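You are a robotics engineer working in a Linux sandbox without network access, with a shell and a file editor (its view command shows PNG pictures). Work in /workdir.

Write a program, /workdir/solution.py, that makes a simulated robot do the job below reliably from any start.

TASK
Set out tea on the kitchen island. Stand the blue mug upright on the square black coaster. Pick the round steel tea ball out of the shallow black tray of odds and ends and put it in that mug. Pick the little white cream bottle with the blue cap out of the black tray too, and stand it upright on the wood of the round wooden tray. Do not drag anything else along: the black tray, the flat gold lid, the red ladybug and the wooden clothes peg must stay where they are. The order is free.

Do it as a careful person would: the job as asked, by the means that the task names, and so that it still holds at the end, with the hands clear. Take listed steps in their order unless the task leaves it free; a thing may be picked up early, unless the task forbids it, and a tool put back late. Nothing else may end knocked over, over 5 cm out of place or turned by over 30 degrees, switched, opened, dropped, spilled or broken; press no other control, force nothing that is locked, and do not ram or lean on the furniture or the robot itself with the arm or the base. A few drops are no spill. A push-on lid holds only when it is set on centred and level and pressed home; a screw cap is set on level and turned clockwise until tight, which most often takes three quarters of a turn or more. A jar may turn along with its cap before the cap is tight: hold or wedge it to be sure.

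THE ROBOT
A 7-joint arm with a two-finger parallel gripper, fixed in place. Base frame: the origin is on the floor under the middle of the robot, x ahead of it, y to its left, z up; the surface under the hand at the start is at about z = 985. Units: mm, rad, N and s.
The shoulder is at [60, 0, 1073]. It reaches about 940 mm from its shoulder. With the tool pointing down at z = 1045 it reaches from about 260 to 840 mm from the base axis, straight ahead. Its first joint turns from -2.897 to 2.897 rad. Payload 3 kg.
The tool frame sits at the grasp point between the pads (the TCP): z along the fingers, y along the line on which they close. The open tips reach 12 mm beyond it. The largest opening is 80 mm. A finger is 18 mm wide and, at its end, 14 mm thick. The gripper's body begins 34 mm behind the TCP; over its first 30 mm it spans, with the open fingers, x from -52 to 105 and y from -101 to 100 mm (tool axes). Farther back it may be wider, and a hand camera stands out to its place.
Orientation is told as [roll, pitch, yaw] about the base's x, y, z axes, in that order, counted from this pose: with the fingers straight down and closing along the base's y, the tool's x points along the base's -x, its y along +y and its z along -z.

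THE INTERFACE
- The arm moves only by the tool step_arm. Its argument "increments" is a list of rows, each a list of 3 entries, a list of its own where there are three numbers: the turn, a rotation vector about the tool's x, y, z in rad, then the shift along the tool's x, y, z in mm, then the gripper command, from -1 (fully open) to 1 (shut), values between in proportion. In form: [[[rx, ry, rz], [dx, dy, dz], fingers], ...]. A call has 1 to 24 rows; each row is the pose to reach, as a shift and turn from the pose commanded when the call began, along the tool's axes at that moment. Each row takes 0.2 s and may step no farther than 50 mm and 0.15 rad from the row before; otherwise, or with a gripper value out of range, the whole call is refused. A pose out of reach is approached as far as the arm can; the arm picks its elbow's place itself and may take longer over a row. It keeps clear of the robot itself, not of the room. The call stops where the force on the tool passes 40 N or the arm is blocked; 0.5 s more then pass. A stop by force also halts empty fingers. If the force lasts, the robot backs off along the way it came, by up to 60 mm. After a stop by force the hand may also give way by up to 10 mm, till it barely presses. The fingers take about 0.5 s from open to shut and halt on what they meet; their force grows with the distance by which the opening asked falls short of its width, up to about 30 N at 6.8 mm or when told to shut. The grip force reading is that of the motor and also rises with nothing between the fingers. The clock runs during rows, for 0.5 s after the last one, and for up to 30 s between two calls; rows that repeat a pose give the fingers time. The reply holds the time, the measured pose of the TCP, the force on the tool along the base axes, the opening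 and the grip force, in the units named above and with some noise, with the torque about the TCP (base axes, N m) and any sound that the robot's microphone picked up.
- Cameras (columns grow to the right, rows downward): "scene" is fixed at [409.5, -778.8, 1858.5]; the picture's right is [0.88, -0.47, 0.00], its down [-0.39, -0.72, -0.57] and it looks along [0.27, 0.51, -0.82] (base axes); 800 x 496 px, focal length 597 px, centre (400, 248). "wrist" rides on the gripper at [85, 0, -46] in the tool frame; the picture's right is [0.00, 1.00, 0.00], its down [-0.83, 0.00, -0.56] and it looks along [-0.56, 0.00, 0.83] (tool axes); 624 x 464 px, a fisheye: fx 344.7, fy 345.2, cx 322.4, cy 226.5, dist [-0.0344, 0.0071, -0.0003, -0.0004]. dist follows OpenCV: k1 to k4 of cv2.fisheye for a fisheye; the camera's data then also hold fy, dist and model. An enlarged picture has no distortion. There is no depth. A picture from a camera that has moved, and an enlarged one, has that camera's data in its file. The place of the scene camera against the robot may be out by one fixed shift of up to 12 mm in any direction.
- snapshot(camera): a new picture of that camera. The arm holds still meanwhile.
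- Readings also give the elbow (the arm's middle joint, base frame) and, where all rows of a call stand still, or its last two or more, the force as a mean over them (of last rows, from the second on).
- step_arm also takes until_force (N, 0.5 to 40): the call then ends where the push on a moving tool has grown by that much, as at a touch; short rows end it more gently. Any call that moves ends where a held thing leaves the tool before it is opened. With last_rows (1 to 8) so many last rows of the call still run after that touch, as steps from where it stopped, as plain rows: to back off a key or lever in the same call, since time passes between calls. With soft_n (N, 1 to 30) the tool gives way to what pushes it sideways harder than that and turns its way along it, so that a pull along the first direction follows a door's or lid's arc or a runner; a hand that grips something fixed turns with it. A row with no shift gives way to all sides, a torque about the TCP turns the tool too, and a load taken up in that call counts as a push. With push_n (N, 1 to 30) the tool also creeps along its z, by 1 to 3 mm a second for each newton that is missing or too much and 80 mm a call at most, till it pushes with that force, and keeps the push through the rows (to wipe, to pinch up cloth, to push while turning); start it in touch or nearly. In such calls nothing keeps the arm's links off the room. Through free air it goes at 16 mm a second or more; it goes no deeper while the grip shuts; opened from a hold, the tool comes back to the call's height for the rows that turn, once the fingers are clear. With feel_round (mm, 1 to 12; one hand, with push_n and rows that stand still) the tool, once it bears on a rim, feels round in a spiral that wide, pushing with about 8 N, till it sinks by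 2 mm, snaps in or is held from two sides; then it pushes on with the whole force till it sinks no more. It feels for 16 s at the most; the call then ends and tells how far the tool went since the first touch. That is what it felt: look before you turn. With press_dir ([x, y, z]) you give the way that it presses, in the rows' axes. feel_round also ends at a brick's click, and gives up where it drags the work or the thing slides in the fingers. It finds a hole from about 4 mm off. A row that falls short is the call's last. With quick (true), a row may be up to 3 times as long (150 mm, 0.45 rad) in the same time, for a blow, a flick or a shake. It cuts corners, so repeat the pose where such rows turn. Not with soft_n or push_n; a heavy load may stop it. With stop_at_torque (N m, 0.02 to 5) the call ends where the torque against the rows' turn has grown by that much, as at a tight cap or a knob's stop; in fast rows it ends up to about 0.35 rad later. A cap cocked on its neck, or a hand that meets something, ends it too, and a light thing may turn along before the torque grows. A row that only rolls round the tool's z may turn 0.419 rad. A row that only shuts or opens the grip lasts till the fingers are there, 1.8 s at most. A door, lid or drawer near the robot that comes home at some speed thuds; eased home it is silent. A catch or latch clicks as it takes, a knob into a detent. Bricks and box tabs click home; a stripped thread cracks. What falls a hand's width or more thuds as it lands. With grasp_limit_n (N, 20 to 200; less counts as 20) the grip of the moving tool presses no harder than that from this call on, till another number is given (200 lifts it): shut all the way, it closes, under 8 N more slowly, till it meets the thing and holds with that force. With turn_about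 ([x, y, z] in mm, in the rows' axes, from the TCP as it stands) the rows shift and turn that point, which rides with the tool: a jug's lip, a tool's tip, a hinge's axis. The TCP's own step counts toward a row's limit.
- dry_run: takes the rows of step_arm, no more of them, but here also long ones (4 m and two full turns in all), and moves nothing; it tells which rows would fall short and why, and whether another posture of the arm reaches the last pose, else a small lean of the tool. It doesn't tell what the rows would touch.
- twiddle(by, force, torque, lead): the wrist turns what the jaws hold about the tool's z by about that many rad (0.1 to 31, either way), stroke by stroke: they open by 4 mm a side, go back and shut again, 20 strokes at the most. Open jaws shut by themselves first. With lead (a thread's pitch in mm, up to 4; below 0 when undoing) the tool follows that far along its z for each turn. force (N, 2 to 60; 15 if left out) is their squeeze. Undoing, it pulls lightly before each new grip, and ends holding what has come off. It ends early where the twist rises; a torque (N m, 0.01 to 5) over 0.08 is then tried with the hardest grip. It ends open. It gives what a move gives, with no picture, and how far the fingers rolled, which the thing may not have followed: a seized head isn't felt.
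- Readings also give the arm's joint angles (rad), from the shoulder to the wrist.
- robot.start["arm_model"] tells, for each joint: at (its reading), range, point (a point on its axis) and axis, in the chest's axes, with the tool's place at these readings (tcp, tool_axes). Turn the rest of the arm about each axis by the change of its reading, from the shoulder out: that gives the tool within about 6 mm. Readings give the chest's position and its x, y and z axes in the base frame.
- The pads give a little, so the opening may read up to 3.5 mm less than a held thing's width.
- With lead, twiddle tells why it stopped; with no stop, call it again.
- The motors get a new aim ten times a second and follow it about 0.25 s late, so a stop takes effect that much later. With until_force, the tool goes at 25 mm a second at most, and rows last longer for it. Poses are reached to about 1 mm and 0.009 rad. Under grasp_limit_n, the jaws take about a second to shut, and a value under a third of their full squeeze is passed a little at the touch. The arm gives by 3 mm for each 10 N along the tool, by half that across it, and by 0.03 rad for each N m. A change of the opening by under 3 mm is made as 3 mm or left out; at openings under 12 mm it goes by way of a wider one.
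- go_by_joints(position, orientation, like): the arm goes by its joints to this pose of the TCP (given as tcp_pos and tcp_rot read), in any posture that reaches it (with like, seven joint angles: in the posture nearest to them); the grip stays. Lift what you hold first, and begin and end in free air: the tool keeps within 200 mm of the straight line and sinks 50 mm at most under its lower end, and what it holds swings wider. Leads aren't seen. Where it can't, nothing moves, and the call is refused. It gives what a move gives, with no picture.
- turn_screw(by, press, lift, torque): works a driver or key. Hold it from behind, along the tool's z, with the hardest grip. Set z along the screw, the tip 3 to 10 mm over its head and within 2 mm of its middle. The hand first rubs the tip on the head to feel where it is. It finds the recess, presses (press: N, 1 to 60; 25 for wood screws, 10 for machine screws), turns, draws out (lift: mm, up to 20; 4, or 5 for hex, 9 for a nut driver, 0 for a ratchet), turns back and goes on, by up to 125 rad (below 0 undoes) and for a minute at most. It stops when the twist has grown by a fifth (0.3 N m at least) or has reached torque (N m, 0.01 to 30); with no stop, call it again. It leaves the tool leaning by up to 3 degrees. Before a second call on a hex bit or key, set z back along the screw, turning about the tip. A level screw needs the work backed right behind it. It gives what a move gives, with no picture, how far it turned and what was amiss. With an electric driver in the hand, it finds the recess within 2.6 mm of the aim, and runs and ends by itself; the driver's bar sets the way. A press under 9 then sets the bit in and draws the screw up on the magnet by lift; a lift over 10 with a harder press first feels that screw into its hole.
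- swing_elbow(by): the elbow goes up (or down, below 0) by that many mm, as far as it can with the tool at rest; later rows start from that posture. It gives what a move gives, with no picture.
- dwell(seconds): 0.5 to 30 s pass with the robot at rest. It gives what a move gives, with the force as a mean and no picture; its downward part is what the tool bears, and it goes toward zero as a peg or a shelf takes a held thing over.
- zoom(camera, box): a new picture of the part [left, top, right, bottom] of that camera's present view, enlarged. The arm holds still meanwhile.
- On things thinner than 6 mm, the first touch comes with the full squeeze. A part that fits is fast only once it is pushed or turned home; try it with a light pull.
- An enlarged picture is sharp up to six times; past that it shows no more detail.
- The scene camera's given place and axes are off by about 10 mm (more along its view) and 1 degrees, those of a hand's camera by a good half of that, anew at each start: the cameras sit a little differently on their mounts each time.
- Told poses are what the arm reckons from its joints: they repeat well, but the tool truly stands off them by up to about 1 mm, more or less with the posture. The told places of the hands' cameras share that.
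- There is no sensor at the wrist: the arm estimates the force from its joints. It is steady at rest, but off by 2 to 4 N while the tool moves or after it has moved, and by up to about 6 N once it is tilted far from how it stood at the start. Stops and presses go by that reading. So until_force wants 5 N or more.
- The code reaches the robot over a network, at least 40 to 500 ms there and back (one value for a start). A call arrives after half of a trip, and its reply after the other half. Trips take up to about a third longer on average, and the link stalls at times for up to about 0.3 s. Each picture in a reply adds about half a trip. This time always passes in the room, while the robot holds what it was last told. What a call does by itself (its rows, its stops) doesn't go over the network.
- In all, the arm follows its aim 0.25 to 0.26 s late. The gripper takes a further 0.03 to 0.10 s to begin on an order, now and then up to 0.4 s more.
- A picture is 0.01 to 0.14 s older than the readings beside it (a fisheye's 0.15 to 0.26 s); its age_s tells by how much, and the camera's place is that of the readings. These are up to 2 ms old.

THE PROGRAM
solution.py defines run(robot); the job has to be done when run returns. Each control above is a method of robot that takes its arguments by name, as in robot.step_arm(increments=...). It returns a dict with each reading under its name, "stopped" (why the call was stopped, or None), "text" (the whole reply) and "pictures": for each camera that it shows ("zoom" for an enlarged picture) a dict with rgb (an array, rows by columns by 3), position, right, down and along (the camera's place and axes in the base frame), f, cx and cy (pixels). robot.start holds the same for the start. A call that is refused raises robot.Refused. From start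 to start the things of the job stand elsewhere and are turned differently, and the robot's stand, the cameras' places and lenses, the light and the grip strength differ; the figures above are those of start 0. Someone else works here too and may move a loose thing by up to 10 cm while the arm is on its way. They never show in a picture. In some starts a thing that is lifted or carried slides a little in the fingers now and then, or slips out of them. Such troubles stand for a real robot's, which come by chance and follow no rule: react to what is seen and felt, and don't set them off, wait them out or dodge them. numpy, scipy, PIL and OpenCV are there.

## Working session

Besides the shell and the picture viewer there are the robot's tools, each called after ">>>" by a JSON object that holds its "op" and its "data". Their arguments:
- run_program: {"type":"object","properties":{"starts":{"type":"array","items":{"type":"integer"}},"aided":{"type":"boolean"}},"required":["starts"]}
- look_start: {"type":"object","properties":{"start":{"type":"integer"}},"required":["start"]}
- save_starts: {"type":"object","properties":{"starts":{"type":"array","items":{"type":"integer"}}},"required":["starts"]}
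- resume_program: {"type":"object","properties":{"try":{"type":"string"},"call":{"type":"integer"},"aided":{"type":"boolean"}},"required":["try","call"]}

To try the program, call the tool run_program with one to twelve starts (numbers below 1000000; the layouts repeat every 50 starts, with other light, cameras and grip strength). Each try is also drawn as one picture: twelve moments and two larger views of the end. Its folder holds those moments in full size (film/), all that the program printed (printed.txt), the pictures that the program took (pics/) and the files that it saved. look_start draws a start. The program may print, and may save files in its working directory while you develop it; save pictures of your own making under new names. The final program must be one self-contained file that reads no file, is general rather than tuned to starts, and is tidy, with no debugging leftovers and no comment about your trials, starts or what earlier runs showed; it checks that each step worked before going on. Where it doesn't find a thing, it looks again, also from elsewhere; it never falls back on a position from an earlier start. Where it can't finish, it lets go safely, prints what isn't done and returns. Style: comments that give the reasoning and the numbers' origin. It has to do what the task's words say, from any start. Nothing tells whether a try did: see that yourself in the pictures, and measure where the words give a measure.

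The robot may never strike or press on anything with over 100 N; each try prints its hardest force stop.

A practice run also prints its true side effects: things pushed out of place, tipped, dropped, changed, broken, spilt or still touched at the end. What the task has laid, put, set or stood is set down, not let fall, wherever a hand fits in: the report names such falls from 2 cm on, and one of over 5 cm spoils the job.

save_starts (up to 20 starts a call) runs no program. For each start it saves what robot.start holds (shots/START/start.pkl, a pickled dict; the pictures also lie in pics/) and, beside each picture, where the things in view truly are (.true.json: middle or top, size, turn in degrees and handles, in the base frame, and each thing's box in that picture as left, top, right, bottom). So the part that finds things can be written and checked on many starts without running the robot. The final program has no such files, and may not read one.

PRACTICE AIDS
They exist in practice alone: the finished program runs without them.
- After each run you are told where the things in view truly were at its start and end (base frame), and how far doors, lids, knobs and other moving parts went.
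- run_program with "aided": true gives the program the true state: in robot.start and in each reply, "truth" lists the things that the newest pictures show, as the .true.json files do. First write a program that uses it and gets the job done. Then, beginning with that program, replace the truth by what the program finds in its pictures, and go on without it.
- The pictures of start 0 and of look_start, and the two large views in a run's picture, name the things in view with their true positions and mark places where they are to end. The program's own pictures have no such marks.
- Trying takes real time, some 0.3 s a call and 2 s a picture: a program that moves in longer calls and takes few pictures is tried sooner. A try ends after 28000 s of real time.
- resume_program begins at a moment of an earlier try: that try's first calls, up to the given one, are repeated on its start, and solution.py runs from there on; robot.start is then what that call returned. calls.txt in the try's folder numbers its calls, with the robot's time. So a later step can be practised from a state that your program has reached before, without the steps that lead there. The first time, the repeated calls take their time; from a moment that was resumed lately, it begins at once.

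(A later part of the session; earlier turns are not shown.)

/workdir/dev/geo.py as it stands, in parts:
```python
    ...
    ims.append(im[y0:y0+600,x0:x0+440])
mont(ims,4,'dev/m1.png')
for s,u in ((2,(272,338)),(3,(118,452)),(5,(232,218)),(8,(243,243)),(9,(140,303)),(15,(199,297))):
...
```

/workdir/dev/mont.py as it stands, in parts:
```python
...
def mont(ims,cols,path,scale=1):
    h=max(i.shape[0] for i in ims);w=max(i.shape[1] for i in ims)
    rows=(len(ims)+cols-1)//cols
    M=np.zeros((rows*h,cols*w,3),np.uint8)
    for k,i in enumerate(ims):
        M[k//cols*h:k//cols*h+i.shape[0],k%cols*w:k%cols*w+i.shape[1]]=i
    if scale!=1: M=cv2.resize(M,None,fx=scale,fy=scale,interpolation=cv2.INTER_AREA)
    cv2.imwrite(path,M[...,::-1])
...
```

```bash
cd /workdir; ls; ls dev runs; cat dev/plan0.py
```

```text
dev
pics
runs
shots
solution.py
start0
dev:
aided0.py
colors.py
geo.py
lib0.py
m1.png
m2.png
m3.png
mont.py
plan0.py
t_plan.py
t_vis.py
vis0.py

runs:
002_start4
003_start19
004_start19
005_start7
006_start7
007_start0
007_start1
008_start10
008_start11
008_start12
008_start13
008_start14
008_start2
008_start3
008_start4
008_start5
008_start6
008_start8
008_start9
import numpy as np, pickle
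from scipy.spatial.transform import Rotation
TABLE,WOOD,COASTER_TOP,FLOOR=985.,1016.,1024.,989.
SHOULDER=np.array([60.,0,1073]); UPPER,FORE=326.6,392.8; WRIST_BACK,WRIST_SIDE=207.4,88.
DOWN=np.diag([-1.,1,-1])
def unit(v): return v/np.linalg.norm(v,axis=-1,keepdims=True)
def dot(a,b): return (a*b).sum(-1,keepdims=True)
def wrap(a): return (a+np.pi)%(2*np.pi)-np.pi
def axes(pose): return Rotation.from_euler('xyz',np.asarray(pose)[...,3:]).as_matrix()@DOWN
def bearing(p): p=np.asarray(p); return np.arctan2(p[...,1],p[...,0]-60)
def pose_at(p,yaw,lean=0.):
    p=np.asarray(p,float); yaw,lean,_=np.broadcast_arrays(yaw,lean,p[...,0]); p=np.broadcast_to(p,yaw.shape+(3,))
    mid=bearing(p)+.785
    return np.concatenate([p,np.stack([0*yaw,-lean,mid+wrap(yaw-mid)],-1)],-1)
def posture(poses):
    R=axes(poses); z=R[:,:,2]; hub=poses[:,:3]-WRIST_BACK*z; fore=unit(hub-SHOULDER)
    for _ in range(4):
        link=unit(fore-dot(fore,z)*z); wrist=hub-WRIST_SIDE*link
        span=np.linalg.norm(wrist-SHOULDER,axis=1,keepdims=True); out=(wrist-SHOULDER)/span
        up=unit([0,0,1]-out[:,2:]*out)
        a=np.arccos(np.clip((span**2+FORE**2-UPPER**2)/(2*span*FORE),-1,1))
        elbow=wrist-FORE*(np.cos(a)*out-np.sin(a)*up)
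        fore=np.cos(a+.212)*out-np.sin(a+.212)*up
    q6=np.arccos(dot(fore,z))[:,0]; q7=np.arctan2(dot(link,R[:,:,1]),-dot(link,R[:,:,0]))[:,0]
    q7=wrap(q7+.785)-.785
    return R,wrist,elbow,fore,span[:,0],q6,q7
HAND=np.array([(0,y,-52,18) for y in np.linspace(-84,84,11)]+[(x,y,z,20) for x,z in((-10,-76),(10,-76),(-12,-98),(12,-98)) for y in np.linspace(-82,82,7)]
  +[(-41,0,-54,18),(-41,0,-70,18),(93,0,-64,26),(55,0,-88,16),(0,0,-135,48),(0,0,-175,50),(0,0,-215,52),(0,0,-245,45),(-42,-42,-135,32),(-60,-60,-135,24),(0,75,-125,18)],float)
def balls(poses,extra=None):
    R,wrist,elbow,fore,span,q6,q7=posture(poses)
    H=HAND if extra is None else np.vstack([HAND,extra])
    left=unit(np.cross(fore,R[:,:,2]))
    arm=np.stack([wrist,wrist+85*left,wrist+85*left-80*fore,wrist+60*left-160*fore,wrist-240*fore,elbow],1)
    P=np.concatenate([poses[:,None,:3]+np.einsum('nij,kj->nki',R,H[:,:3]),arm],1)
    r=np.r_[H[:,3],58,48,45,50,60,80]
    slack=np.min([(714-span)*2,(span-260),(q6-.25)*100,(2.9-q6)*100,(q7+3.4)*100,(1.85-q7)*100],0)
    return P,r,slack
def gap(P,r,obst):
    o=np.asarray(obst,float).reshape(-1,5)
    dr=np.hypot(P[...,None,0]-o[:,0],P[...,None,1]-o[:,1])-o[:,2]
    dz=np.maximum(P[...,None,2]-o[:,4],o[:,3]-P[...,None,2])
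    d=np.hypot(np.maximum(dr,0),np.maximum(dz,0))+np.minimum(np.maximum(dr,dz),0)
    return (d.min(-1)-r).min(-1)
def room(poses,obst,extra=None):
    P,r,slack=balls(np.atleast_2d(poses),extra)
    return np.minimum(slack,gap(P,r,obst))
def line(a,b,step=40,turn=.12):
    n=int(max(1,np.ceil(np.linalg.norm((b-a)[:3])/step),np.ceil(np.abs((b-a)[3:]).sum()/turn)))
    return a+(b-a)*(np.arange(1,n+1)/n)[:,None]
def route(a,b,obst,extra=None,need=15):
    ends=room(np.array([a,b]),obst,extra).min(); need=min(need,ends-2); best=None
    for rise,pull in [(0,0),(40,0),(0,60),(80,0),(40,60),(0,130),(130,0),(80,130),(200,0),(200,130),(300,100)]:
        top=max(a[2],b[2])+rise; pts=[a]
        if rise or pull:
            for e in (a,b):
                v=e.copy(); v[2]=top; v[:2]-=pull*unit(e[:2]-SHOULDER[:2]); pts.append(v)
        pts.append(b)
        m=room(np.vstack([line(p,q,20) for p,q in zip(pts,pts[1:])]),obst,extra).min()
        if m>=need: return pts[1:]
        if best is None or m>best[0]: best=(m,pts[1:])
    print('TIGHT route',best[0]); return best[1]
class Arm:
    def __init__(s,robot):
        s.robot=robot; s.state=robot.start; s.opening=80; s.aim=s.pose
    @property
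    def pose(s):
        r=s.state['tcp_rot']; p=pose_at(s.state['tcp_pos'],r[2],-r[1]); p[3]=r[0]; return p
    def send(s,path,**kw):
        for i in range(0,len(path),24):
            part=path[i:i+24]; R=axes(s.aim)
            turns=Rotation.from_matrix(R.T@axes(part)).as_rotvec(); shifts=(part[:,:3]-s.aim[:3])@R
            s.state=s.robot.step_arm(increments=[[t.tolist(),d.tolist(),1-s.opening/40] for t,d in zip(turns,shifts)],**kw)
            off=s.pose-part[-1]
            bad=s.state['stopped'] or np.linalg.norm(off[:3])>4 or np.abs(off[3:]).max()>.03
            s.aim=s.pose if bad else part[-1].copy()
            if bad and not kw: print('SHORT',s.state['text'],off)
            if s.state['stopped']: return False
        return True
    def move(s,*goals,step=40,**kw):
        pts=[s.aim,*goals]
        return s.send(np.vstack([line(a,b,step) for a,b in zip(pts,pts[1:])]),**kw)
    def grip(s,w,rows=3):
        s.opening=w; return s.send(np.tile(s.aim,(rows,1)))
    def tell(s,t=''):
        l=s.state; print(t,l['time_s'],l['tcp_pos'],l['tcp_rot'],'F',l['ft_force'],'T',l['wrist_torque'],'w',l['gripper_width'],l['finger_force'],l['stopped'],'q67',l['joint angles'][5:],[x for x in l['text'].split('\n') if 'sound' in x or 'hear' in x or 'micro' in x],flush=True)
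def shifted(pose,d): return np.r_[pose[:3]+d,pose[3:]]
def vase_shape(v): return [(*v,40,WOOD,1198),(*v,60,1198,1235),(*v,85,1225,1345)]
def mug_shape(m,h,z0): return [(*m,40,z0,z0+92),(*(m+55*np.array([np.cos(h),np.sin(h)])),12,z0,z0+82),(*(m+70*np.array([np.cos(h),np.sin(h)])),12,z0,z0+82)]
def rim_pose(m,z0,yaw,lean,side):
    yaw,lean,side=np.broadcast_arrays(yaw,lean,side)
    depth=np.interp(np.abs(lean),[0,.35,.52,.7],[18,15,13,9])
    fwd=np.stack([np.cos(yaw),np.sin(yaw)],-1); left=np.stack([-np.sin(yaw),np.cos(yaw)],-1)
    xy=m+38*side[...,None]*left-3*np.sin(lean)[...,None]*fwd
    return pose_at(np.concatenate([xy,(z0+92-depth)[...,None]],-1),yaw,lean)
def back_off(poses):
    p=np.array(poses); p[...,:3]+=-20*axes(p)[...,2]+[0,0,40]; return p
def plan_mug(m,h,z0,c,z1,obst):
    yaws=np.radians(np.arange(0,360,10.)); best=None
    for side in (1,-1):
      for lean in np.radians([0,10,20,27,34,40,-10,-20,-30]):
        pick=rim_pose(m,z0,yaws,lean,side); put=rim_pose(c,z1,yaws,lean,side)
        up=np.r_[0,0,55.,0,0,0]
        a=np.min([room(p,obst) for p in (pick,pick+up,back_off(pick))],0)
        a=np.minimum(a,(np.abs(wrap(yaws+side*np.pi/2-h))-.55)*100)
        b=np.min([room(p,obst) for p in (put,put+up*.4,back_off(put))],0)
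        h2=h+yaws[None,:]-yaws[:,None]
        P=np.stack([c[0]+70*np.cos(h2),c[1]+70*np.sin(h2),0*h2+z1+50],-1)[:,:,None]
        hc=gap(P,10,obst)
        m3=np.minimum(np.minimum(a[:,None],b[None,:]),hc)
        score=np.minimum(m3,28)+.03*(np.minimum(a,50)[:,None]+np.minimum(b,50)[None,:])-12*abs(lean)-1.5*np.abs(pick[:,None,5]-put[None,:,5])
        i,j=np.unravel_index(score.argmax(),score.shape)
        if best is None or score[i,j]>best[0]: best=(score[i,j],m3[i,j],a[i],b[j],side,lean,yaws[i],yaws[j],h2[i,j])
    return best
```

```bash
cd /workdir; cat dev/vis0.py; cat dev/t_vis.py
```

```text
import cv2, numpy as np
from collections import namedtuple
from scipy.ndimage import map_coordinates
from scipy.optimize import least_squares
from scipy.spatial.transform import Rotation
TABLE,WOOD,COASTER_TOP,FLOOR=985.,1016.,1024.,989.
UP=np.array([0,0,1.])
def unit(v): return v/np.maximum(np.linalg.norm(v,axis=-1,keepdims=True),1e-9)
def dot(a,b): return (a*b).sum(-1)
def heading(a): return np.stack([np.cos(a),np.sin(a),np.zeros_like(a)],-1)
def colour_cast(rgb):
    px=cv2.GaussianBlur(rgb,(0,0),1.5)[::2,::2].reshape(-1,3).astype(float)
    px=px[px.max(1)<248]; px=px[px.mean(1)>np.percentile(px.mean(1),50)]
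    L=np.log(px+8); L-=L[:,1:2]; cast=np.zeros(3)
    for width in (.1,.07,.05,.05):
        w=np.exp(-.5*((L-cast)**2).sum(1)/width**2); cast=w@L/w.sum()
    return cast
class View:
    def __init__(s,picture,cast,mount):
        s.pic=picture; s.mount=mount
        s.told_eye=np.array(picture['position'],float); s.told_axes=np.array([picture[k] for k in('right','down','along')],float)
        s.focal=np.array([picture['f'],picture.get('fy',picture['f'])]); s.centre=np.array([picture['cx'],picture['cy']]); s.dist=picture.get('dist')
        rgb=cv2.GaussianBlur(picture['rgb'].astype(np.float32),(0,0),.7)
        r,g,b=np.moveaxis(np.log(rgb+8)-cast.astype(np.float32),2,0)
        light=(r+g+b)/3
        s.ch={'light':light,'dark':-light,
          'blue':np.clip(np.minimum(b-r,3*np.minimum(g-r+.02,b-g)),-.05,.6),
          'red':np.clip(r-np.maximum(g,b)-.3,0,1),
          'gold':np.clip(np.minimum(g-b,g-b-2*(r-g-.2)),0,1),
          'orange':np.clip(np.minimum(r-g,g-b),0,1),
          'warm':np.clip(r-b,0,.3)+np.minimum(light-np.percentile(light,85)+.25,0)*.5,
          'white':light-2*np.abs(r-b-.08)}
    @property
    def eye(s): return s.told_eye+s.mount[:3]@s.told_axes
    @property
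    def axes(s): return Rotation.from_rotvec(s.mount[3:]).as_matrix()@s.told_axes
    def bend(s,t): return t*(1+sum(k*t**(2*i+2) for i,k in enumerate(s.dist)))
    def project(s,P):
        d=(P-s.eye)@s.axes.T; off=np.hypot(d[...,0],d[...,1])+1e-9
        scale=1/np.maximum(d[...,2],1e-3) if s.dist is None else s.bend(np.minimum(np.arctan2(off,d[...,2]),1.5))/off
        return d[...,:2]*scale[...,None]*s.focal+s.centre-.5*OFF
    def ray(s,px):
        u=(np.asarray(px)-s.centre)/s.focal
        if s.dist is not None:
            r=np.hypot(*u)+1e-9; t=np.linspace(0,1.5,200); u=u/r*np.tan(np.interp(r,s.bend(t),t))
        return unit(np.r_[u,1]@s.axes)
    def on_level(s,px,z):
        d=s.ray(px); return s.eye+d*(z-s.eye[2])/min(d[2],-.05)
    def read(s,ch,P):
        u=s.project(P); return map_coordinates(s.ch[ch],[u[...,1],u[...,0]],order=1,cval=np.nan)
    def pixel_size(s,p): return np.linalg.norm(p-s.eye)/s.focal[0]
OFF=0
def prism(corners,normals,low,high):
    def outline(q,eye):
        x,y=heading(q[...,3:4]),heading(q[...,3:4]+np.pi/2)
        P=q[...,None,:3]+corners[:,:1]*x+corners[:,1:]*y; n=normals[:,:1]*x+normals[:,1:]*y
        P=P+np.where(dot(eye-P,n)>0,low,high)[...,None]*UP
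        return P,unit(np.cross(np.cross(UP,n),eye-P))
    return outline
def disc(r,low,high,n=24,inward=False):
    d=heading(np.arange(n)*2*np.pi/n)[:,:2]; f=prism(r*d,d,low,high)
    if not inward: return f
    def outline(q,eye):
        P,M=f(q,eye); return P,-M
    return outline
def slab(l,w,low,high,n=8):
    t=np.linspace(-.4,.4,n); one=np.ones(n)/2
    c=np.vstack([np.c_[t,one],np.c_[t,-one],np.c_[one,t],np.c_[-one,t]])*[l,w]
    return prism(c,np.repeat([[0,1],[0,-1],[1,0],[-1,0]],n,0),low,high)
def flanks(r,low,high,n):
    def outline(q,eye):
        to=(eye-q[...,None,:3])*[1,1,0]; c=np.minimum(r/np.maximum(np.linalg.norm(to,axis=-1,keepdims=True),1e-6),1)
        M=c*unit(to)+np.repeat([1,-1],n)[:,None]*np.sqrt(1-c*c)*unit(np.cross(UP,to))
        return q[...,None,:3]+r*M+np.where(c<1,np.tile(np.linspace(low,high,n),2)[:,None],high)*UP,M
    return outline
def sphere(r,height,n=24):
    a=np.arange(n)[:,None]*2*np.pi/n
    def outline(q,eye):
        c=q[...,None,:3]+height*UP; to=unit(eye-c); u=unit(np.cross([1,.1,0],to)); M=np.cos(a)*u+np.sin(a)*np.cross(to,u)
        return c+r*M,M
    return outline
def joined(*parts):
    def outline(q,eye):
        P,M=zip(*[f(q,eye) for f in parts]); return np.concatenate(P,-2),np.concatenate(M,-2)
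    return outline
Look=namedtuple('Look','outline channel contrast gap height period')
LOOKS={
 'mug':Look(joined(disc(36,92,92,32,True),flanks(40,20,80,4)),'blue',.15,1.7,92,0),
 'bottle':Look(joined(disc(9,105,125,16),flanks(9,109,121,2)),'blue',.2,2,115,0),
 'ball':Look(sphere(20.5,20),'light',.45,2.5,20,0),
 'lid':Look(disc(33.7,2,2),'gold',.2,4,2,0),
 'ladybug':Look(sphere(15,4),'red',.25,4,4,0),
 'coaster':Look(slab(90,90,0,8),'dark',.5,4,4,np.pi/2),
 'tray':Look(slab(220,130,12,25,10),'dark',.4,4,25,np.pi),
 'wood':Look(disc(165,17,31,48),'warm',.12,8,31,0),
 'vase':Look(joined(flanks(40,25,145,9),disc(37,3,160,8)),'orange',.12,8,90,0),
 'candle':Look(joined(flanks(45,20,85,5),disc(44,3,94,16)),'white',.15,6,50,0),
}
def match(view,look,q,gap=None):
    P,M=look.outline(q,view.eye); gap=max(gap or look.gap,1.1*view.pixel_size(P.reshape(-1,3)[0]))
    c=view.read(look.channel,P-gap*M)-view.read(look.channel,P+gap*M)
    return np.nan_to_num(np.clip(c/look.contrast,-.5,1)).mean(-1)
def refine(views,look,q,free=None):
    free=free or ([0,1,3] if look.period else [0,1]); q=np.array(q,float)
    for reach in (2,1.2,1):
        A,b,w=[],[],[]
        for v in views:
            P,M=look.outline(q,v.eye); px=v.pixel_size(P.mean(0)); span=max(reach*look.gap,2.5*px)
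            t=np.linspace(-span,span,25); h=max(px,span/5)
            S=P[:,None]+t[:,None]*M[:,None]
            drop=np.nan_to_num(v.read(look.channel,S-h*M[:,None])-v.read(look.channel,S+h*M[:,None]))
            top=drop.max(1); peak=np.maximum(drop-.7*top[:,None],0)*(np.abs(t-t[drop.argmax(1)][:,None])<=2*h)+1e-12
            b.append(peak@t/peak.sum(1)); w.append(np.clip(top/look.contrast-.2,0,1))
            A.append(np.stack([dot(M,look.outline(q+1e-3*np.eye(4)[k],v.eye)[0]-P)*1e3 if k==3 else M[:,k] for k in free],1))
        A,b,w0=np.vstack(A),np.concatenate(b),np.concatenate(w); A=np.clip(A,-300,300); w=w0
        for _ in range(5):
            d=np.linalg.solve(A.T@(A*w[:,None])+.05*np.eye(len(free)),A.T@(w*b)); e=b-A@d
            w=w0/(1+(e/max(1.5*np.median(np.abs(e)),.2))**2)**2
        q[free]+=d
    return q
def search(views,name,around,radius,z):
    look=LOOKS[name]; step=look.gap*1.2; t=np.arange(-radius,radius+step/2,step)
    yaws=np.arange(0,look.period,np.radians(5)) if look.period else [0]
    q=np.stack(np.meshgrid(around[0]+t,around[1]+t,z,yaws),-1).reshape(-1,4); q=q[np.hypot(*(q[:,:2]-around[:2]).T)<=radius+step]
    sc=np.concatenate([sum(match(v,look,part) for v in views) for part in np.array_split(q,len(q)//4000+1)])
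    q=refine(views,look,q[sc.argmax()])
    return q,np.mean([match(v,look,q) for v in views])
import sys,pickle,glob,json,time; sys.path.insert(0,'dev')
from vis0 import *
NAMES={'mug':'mug','slate coaster':'coaster','tea ball':'ball','miniature bottle':'bottle','canning lid':'lid','ladybug magnet':'ladybug','black drip tray':'tray','wooden turntable tray':'wood','orange vase':'vase','jar candle':'candle'}
def truth(things):
    T={}
    for o in things:
        n=NAMES.get(o['name'])
        if not n: continue
        y=np.radians(o['yaw']); c=np.array(o['centre'][:2],float)
        if n=='mug': c-=19.5*np.array([np.cos(y),np.sin(y)])
        if n=='ladybug': c-=3.5*np.array([-np.sin(y),np.cos(y)])
        z=o['centre'][2]-20 if n=='ball' else 985 if n=='wood' else o['foot_top_z'][0]
        T[n]=np.r_[c,z,y]
    if 'wood' in T:
        w=T['wood']; y=w[3]+np.radians(4); R=np.array([[np.cos(y),-np.sin(y)],[np.sin(y),np.cos(y)]])
        T.setdefault('vase',np.r_[w[:2]+R@[70,-10],1016,0]); T.setdefault('candle',np.r_[w[:2]+R@[-27,42],1016,0])
    return T
if __name__=='__main__':
  print('   ',*['%-13s'%n for n in LOOKS])
  for s in range(20):
    st=pickle.load(open(f'shots/{s}/start.pkl','rb')); pic=st['pictures'][sys.argv[1]]
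    T=truth(json.load(open(f'shots/{s}/pics/000_scene.true.json'))['things'])
    cast=colour_cast(pic['rgb']); v=View(pic,cast,np.zeros(6)); out=[]; t0=time.time()
    for n in LOOKS:
        q,sc=search([v],n,T[n],{'mug':60,'bottle':60}.get(n,90),T[n][2]); out.append('%4.0f%4.0f %.2f|'%(*(q-T[n])[:2],sc))
    print('%2d'%s,*out,cast[[0,2]].round(2),round(time.time()-t0,1))
```

```bash
cd /workdir; cat dev/aided0.py; cat dev/mont.py
```

```text
def run(robot):
    import sys; sys.stdout=open("out.txt","w",buffering=1)
    arm=Arm(robot); T={}; log=[]
    short={'mug':'mug','slate coaster':'coaster','tea ball':'ball','miniature bottle':'bottle','canning lid':'lid','ladybug magnet':'bug','clothes peg':'peg','black drip tray':'tray','wooden turntable tray':'wood','orange vase':'vase'}
    def upd(r,tag,held=None):
        for o in r['truth']:
            n=short.get(o['name'])
            if n is None: continue
            if n in T and n!=held and (np.linalg.norm(np.subtract(o['centre'],T[n]['centre']))>3 or abs(o['tilt']-T[n]['tilt'])>3): print('  !! moved',tag,n,T[n]['centre'],'->',o['centre'],o['yaw'],o['tilt'])
            T[n]=o
        if held and any(short.get(o['name'])==held for o in r['truth']):
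            p=arm.pose; print('   held',tag,held,((np.array(T[held]['centre'])-p[:3])@axes(p)).round(0),'tilt',T[held]['tilt'],'z',T[held]['foot_top_z'][0],'w',arm.state['gripper_width'],'t',arm.state['time_s'],arm.state['stopped'] and arm.state['stopped'][:90])
    def look(tag,held=None,cam='wrist'):
        r=robot.snapshot(camera=cam); log.append((tag,r,arm.state)); upd(r,tag,held)
    def xy(n): return np.array(T[n]['centre'][:2])
    def mug():
        h=np.radians(T['mug']['yaw']); return xy('mug')-19.5*np.array([np.cos(h),np.sin(h)]),h
    upd(robot.start,'start'); log.append(('start',robot.start,robot.start))
    y=np.radians(T['tray']['yaw']); R=np.array([[np.cos(y),-np.sin(y)],[np.sin(y),np.cos(y)]]); c=xy('tray')
    fixed=vase_shape(c+R@[201,391])+[(*(c+R@[103,447]),46,WOOD,1112),(0,0,3000,0,TABLE),(*xy('wood'),165,0,WOOD)]
    def world(*skip):
        o=list(fixed)
        if 'mug' not in skip: o+=mug_shape(*mug(),T['mug']['foot_top_z'][0])
        if 'bottle' not in skip: o.append((*xy('bottle'),17,0,T['bottle']['foot_top_z'][1]))
        return o
    FING=np.array([(0,y,3,14) for y in(-45,0,45)],float)
    def travel(goal,obst,extra=FING,**kw): return arm.move(*route(arm.aim,goal,obst,extra),**kw)
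    def best(poses,obst,extra=None,pref=0):
        m=np.min([room(p,obst,extra) for p in poses],0); sc=np.minimum(m,35)-3*np.abs(poses[0][:,5]-arm.aim[5])-20*np.abs(poses[0][:,4])+pref
        i=sc.argmax(); print('   margin',m[i].round(),np.degrees(poses[0][i,3:]).round()); return poses[0][i]
    YAWS=np.radians(np.arange(0,360,10.))
    def view(p,tag,yaw=None,lean=0,dist=200):
        yaws=YAWS if yaw is None else yaw+np.radians(np.arange(-40,41,10.))
        yy,ll=[g.ravel() for g in np.meshgrid(yaws,lean+np.array([0,.2,.4,-.2]))]
        Rr=axes(pose_at(p,yy,ll)); tcp=np.array(p)-Rr@(np.array([85,0,-46])+dist*np.array([-.4,0,.92]))
        P=pose_at(tcp,yy,ll); g=best([P],world(),FING,-20*np.abs(ll-lean)+20*np.abs(ll)-(0 if yaw is None else 10*np.abs(yy-yaw)))
        travel(g,world()); arm.grip(arm.opening,1); look(tag)
    arm.state=robot.swing_elbow(by=200); arm.aim=arm.pose
    b=np.r_[xy('ball'),1010]; az=bearing(b)
    view(b,'cal0',az,0,280); view(b,'cal1',az+1.5,-.3,260); view(b,'cal2',az-1.3,.3,260)
    view(np.r_[xy('coaster')*.6+xy('wood')*.4,1020],'wood',None,0,330)
    view(np.r_[mug()[0],1060],'mug',None,0,200)
    # bottle
    for k in range(3):
        if T['bottle']['tilt']>20: print('BOTTLE LIES'); break
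        bo=xy('bottle'); z0=T['bottle']['foot_top_z'][0]; P=pose_at([*bo,z0+113],YAWS); g=best([P],world('bottle'))
        arm.opening=60; travel(shifted(g,[0,0,55]),world()); look('pre_bottle')
        if np.linalg.norm(xy('bottle')-bo)>4: continue
        arm.move(g,step=15); look('at_bottle')
        if np.linalg.norm(xy('bottle')-bo)>4: arm.move(shifted(g,[0,0,55])); continue
        arm.grip(0); look('shut','bottle')
        B=plan_mug(*mug(),TABLE,xy('coaster'),COASTER_TOP,world('mug','bottle')); put=rim_pose(xy('coaster'),COASTER_TOP,B[7],B[5],B[4])
        Pm,rm,_=balls(np.array([put,back_off(put)]))
        G=np.array([(x,y_) for x in range(-130,131,10) for y_ in range(-130,131,10) if np.hypot(x,y_)<=130])+xy('wood')
        clear=np.array([min(gap(Pm,rm,[(*q,17,0,1141)]).min(),np.linalg.norm(q-xy('coaster'))-95) for q in G])
        G=G[clear>12]; allp=np.vstack([pose_at([*q,WOOD+113],YAWS[::3]) for q in G]); m=np.minimum(room(allp,world('bottle')),gap(allp[:,None,:3]-[0,0,60],17,fixed[:4]))
        i=(np.minimum(m,40)-2*np.abs(allp[:,5]-g[5])-.02*np.linalg.norm(allp[:,:2]-g[:2],axis=1)).argmax(); q=allp[i]; print('   spot',m[i].round(),((q[:2]-xy('wood'))@R).round())
        arm.move(shifted(g,[0,0,55]),step=15); look('lift','bottle')
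        if arm.state['gripper_width']<10: print('LOST'); arm.grip(60); look('lost',cam='scene'); continue
        travel(shifted(q,[0,0,28]),world('bottle'),np.array([(0,0,40,17),(0,0,92,17)],float),step=30); look('carried','bottle')
        if arm.state['gripper_width']<10 or arm.state['stopped']: print('LOST'); arm.grip(60); look('lost',cam='scene'); continue
        arm.move(shifted(q,[0,0,-8]),step=3,until_force=5); look('set','bottle'); arm.grip(50); arm.move(shifted(q,[0,0,60]),step=20); look('left'); break
    # ball
    for k in range(3):
        b=np.array(T['ball']['centre']); P=pose_at(b+[0,0,7],YAWS); d=xy('bug')-b[:2]
        g=best([P],world(),None,10*np.abs(np.cos(YAWS-np.arctan2(d[1],d[0]))))
        arm.opening=58; travel(shifted(g,[0,0,55]),world()); look('pre_ball')
        if np.linalg.norm(T['ball']['centre']-b)>3: continue
        arm.move(g,step=15); look('at_ball')
        if np.linalg.norm(T['ball']['centre']-b)>3: arm.move(shifted(g,[0,0,55])); continue
        arm.grip(0); look('shut','ball'); arm.move(shifted(g,[0,0,55]),step=15); look('lift','ball')
        if arm.state['gripper_width']<30: print('LOST'); arm.grip(60); look('lost',cam='scene'); continue
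        for kk in range(3):
            m=mug()[0]; yy,ll=[a.ravel() for a in np.meshgrid(YAWS,np.radians(np.arange(0,46,5)))]; P=pose_at([*m,1115],yy,ll)
            P[:,:3]-=9*axes(P)[:,:,2]*[1,1,0]
            q=best([P],world('mug'),None,-60*ll)
            travel(q,world(),np.array([(0,0,9,22)],float),step=30); look('over','ball')
            if np.linalg.norm(mug()[0]-m)<4 or arm.state['gripper_width']<30: break
        if arm.state['gripper_width']<30: print('LOST'); arm.grip(60); look('lost',cam='scene'); continue
        arm.move(shifted(q,[0,0,-50]),step=3,until_force=5); look('in','ball'); arm.grip(45); look('let go'); arm.grip(30); arm.move(q,step=20); break
    # mug
    for k in range(3):
        if T['mug']['tilt']>20: print('MUG LIES'); break
        m,h=mug(); z0=T['mug']['foot_top_z'][0]; B=plan_mug(m,h,z0,xy('coaster'),COASTER_TOP,world('mug')); print('   plan',np.round(B[:5]),np.degrees(B[5:]).round())
        g=rim_pose(m,z0,B[6],B[5],B[4]); arm.opening=26; travel(back_off(g),world(),FING[1:2]); look('pre_mug')
        if np.linalg.norm(mug()[0]-m)>4: continue
        arm.move(g,step=10,until_force=8); look('at_mug'); arm.grip(0); look('shut','mug')
        arm.move(shifted(g,[0,0,58]),step=12); look('lift','mug')
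        if arm.state['gripper_width']<2: print('LOST'); arm.grip(26); look('lost',cam='scene'); continue
        put=rim_pose(xy('coaster'),COASTER_TOP,B[7],B[5],B[4]); held=np.array([np.r_[(np.r_[m,z0+z]-g[:3])@axes(g),40] for z in (40,60)])
        travel(shifted(put,[0,0,20]),world('mug'),held,step=30); look('carried','mug')
        if arm.state['gripper_width']<2 or arm.state['stopped']: print('LOST'); arm.grip(26); look('lost',cam='scene'); continue
        put=rim_pose(xy('coaster'),COASTER_TOP,B[7],B[5],B[4]); arm.move(shifted(put,[0,0,15]))
        arm.move(shifted(put,[0,0,-10]),step=3,until_force=7); look('set','mug'); arm.grip(26); arm.move(back_off(put),step=15); look('left'); break
    view(np.r_[mug()[0],1100],'end',None,.2,200); look('end',cam='scene')
    pickle.dump(log,open('log.pkl','wb'))
import sys,pickle,cv2,numpy as np
def mont(ims,cols,path,scale=1):
    h=max(i.shape[0] for i in ims);w=max(i.shape[1] for i in ims)
    rows=(len(ims)+cols-1)//cols
    M=np.zeros((rows*h,cols*w,3),np.uint8)
    for k,i in enumerate(ims):
        M[k//cols*h:k//cols*h+i.shape[0],k%cols*w:k%cols*w+i.shape[1]]=i
    if scale!=1: M=cv2.resize(M,None,fx=scale,fy=scale,interpolation=cv2.INTER_AREA)
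    cv2.imwrite(path,M[...,::-1])
if __name__=='__main__':
    cam=sys.argv[1]; ims=[]
    for s in sys.argv[3:]:
        im=pickle.load(open(f'shots/{s}/start.pkl','rb'))['pictures'][cam]['rgb'].copy()
        cv2.putText(im,s,(5,25),0,0.9,(255,255,0),2); ims.append(im)
    mont(ims,2 if cam=='scene' else 3,sys.argv[2])
```

View /workdir/start0/pics/000_scene.png

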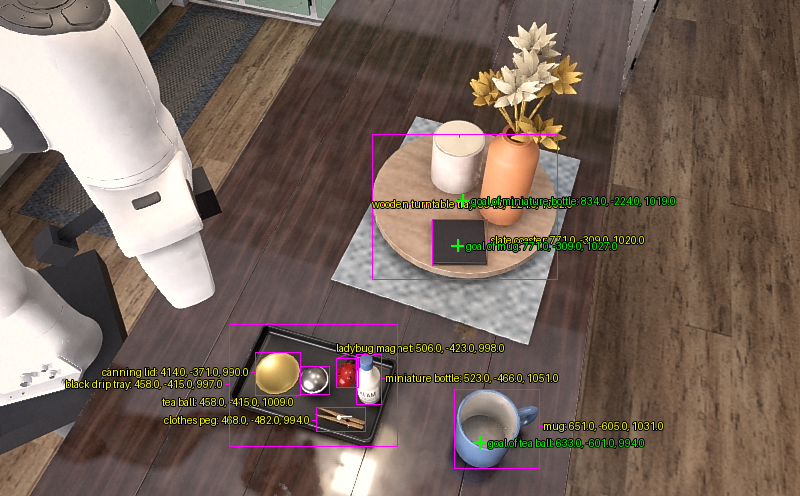

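```bash
cd /workdir; ls runs/008_start2 runs/008_start2/pics | head -70; cat > dev/show.py <<'E'
import sys,pickle; sys.path.insert(0,'dev')
from mont import *
run=sys.argv[1]; tags=sys.argv[2:]
log=pickle.load(open(f'runs/{run}/log.pkl','rb')); ims=[]
for i,e in enumerate(log):
    if e[0] in tags or str(i) in tags:
        for k,p in e[1]['pictures'].items():
            im=p['rgb'].copy(); cv2.putText(im,f'{i} {e[0]}',(5,22),0,.7,(255,255,0),2); ims.append(im)
mont(ims,3,'dev/m1.png')
E
python dev/show.py 008_start2 cal0 cal1 cal2 wood mug pre_bottle pre_ball over pre_mug
```

```text
runs/008_start2:
calls.txt
film
film.png
log.pkl
out.txt
pics
printed.txt
solution.py

runs/008_start2/pics:
000_scene.json
000_scene.png
000_wrist.json
000_wrist.png
004_wrist.json
004_wrist.png
008_wrist.json
008_wrist.png
014_wrist.json
014_wrist.png
018_wrist.json
018_wrist.png
022_wrist.json
022_wrist.png
024_wrist.json
024_wrist.png
026_wrist.json
026_wrist.png
029_wrist.json
029_wrist.png
031_wrist.json
031_wrist.png
034_wrist.json
034_wrist.png
036_wrist.json
036_wrist.png
040_wrist.json
040_wrist.png
043_wrist.json
043_wrist.png
045_wrist.json
045_wrist.png
047_wrist.json
047_wrist.png
050_wrist.json
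050_wrist.png
052_wrist.json
052_wrist.png
055_wrist.json
055_wrist.png
057_wrist.json
057_wrist.png
062_wrist.json
062_wrist.png
065_wrist.json
065_wrist.png
067_wrist.json
067_wrist.png
069_wrist.json
069_wrist.png
072_wrist.json
072_wrist.png
075_wrist.json
075_wrist.png
079_wrist.json
079_wrist.png
082_wrist.json
082_wrist.png
083_scene.json
```

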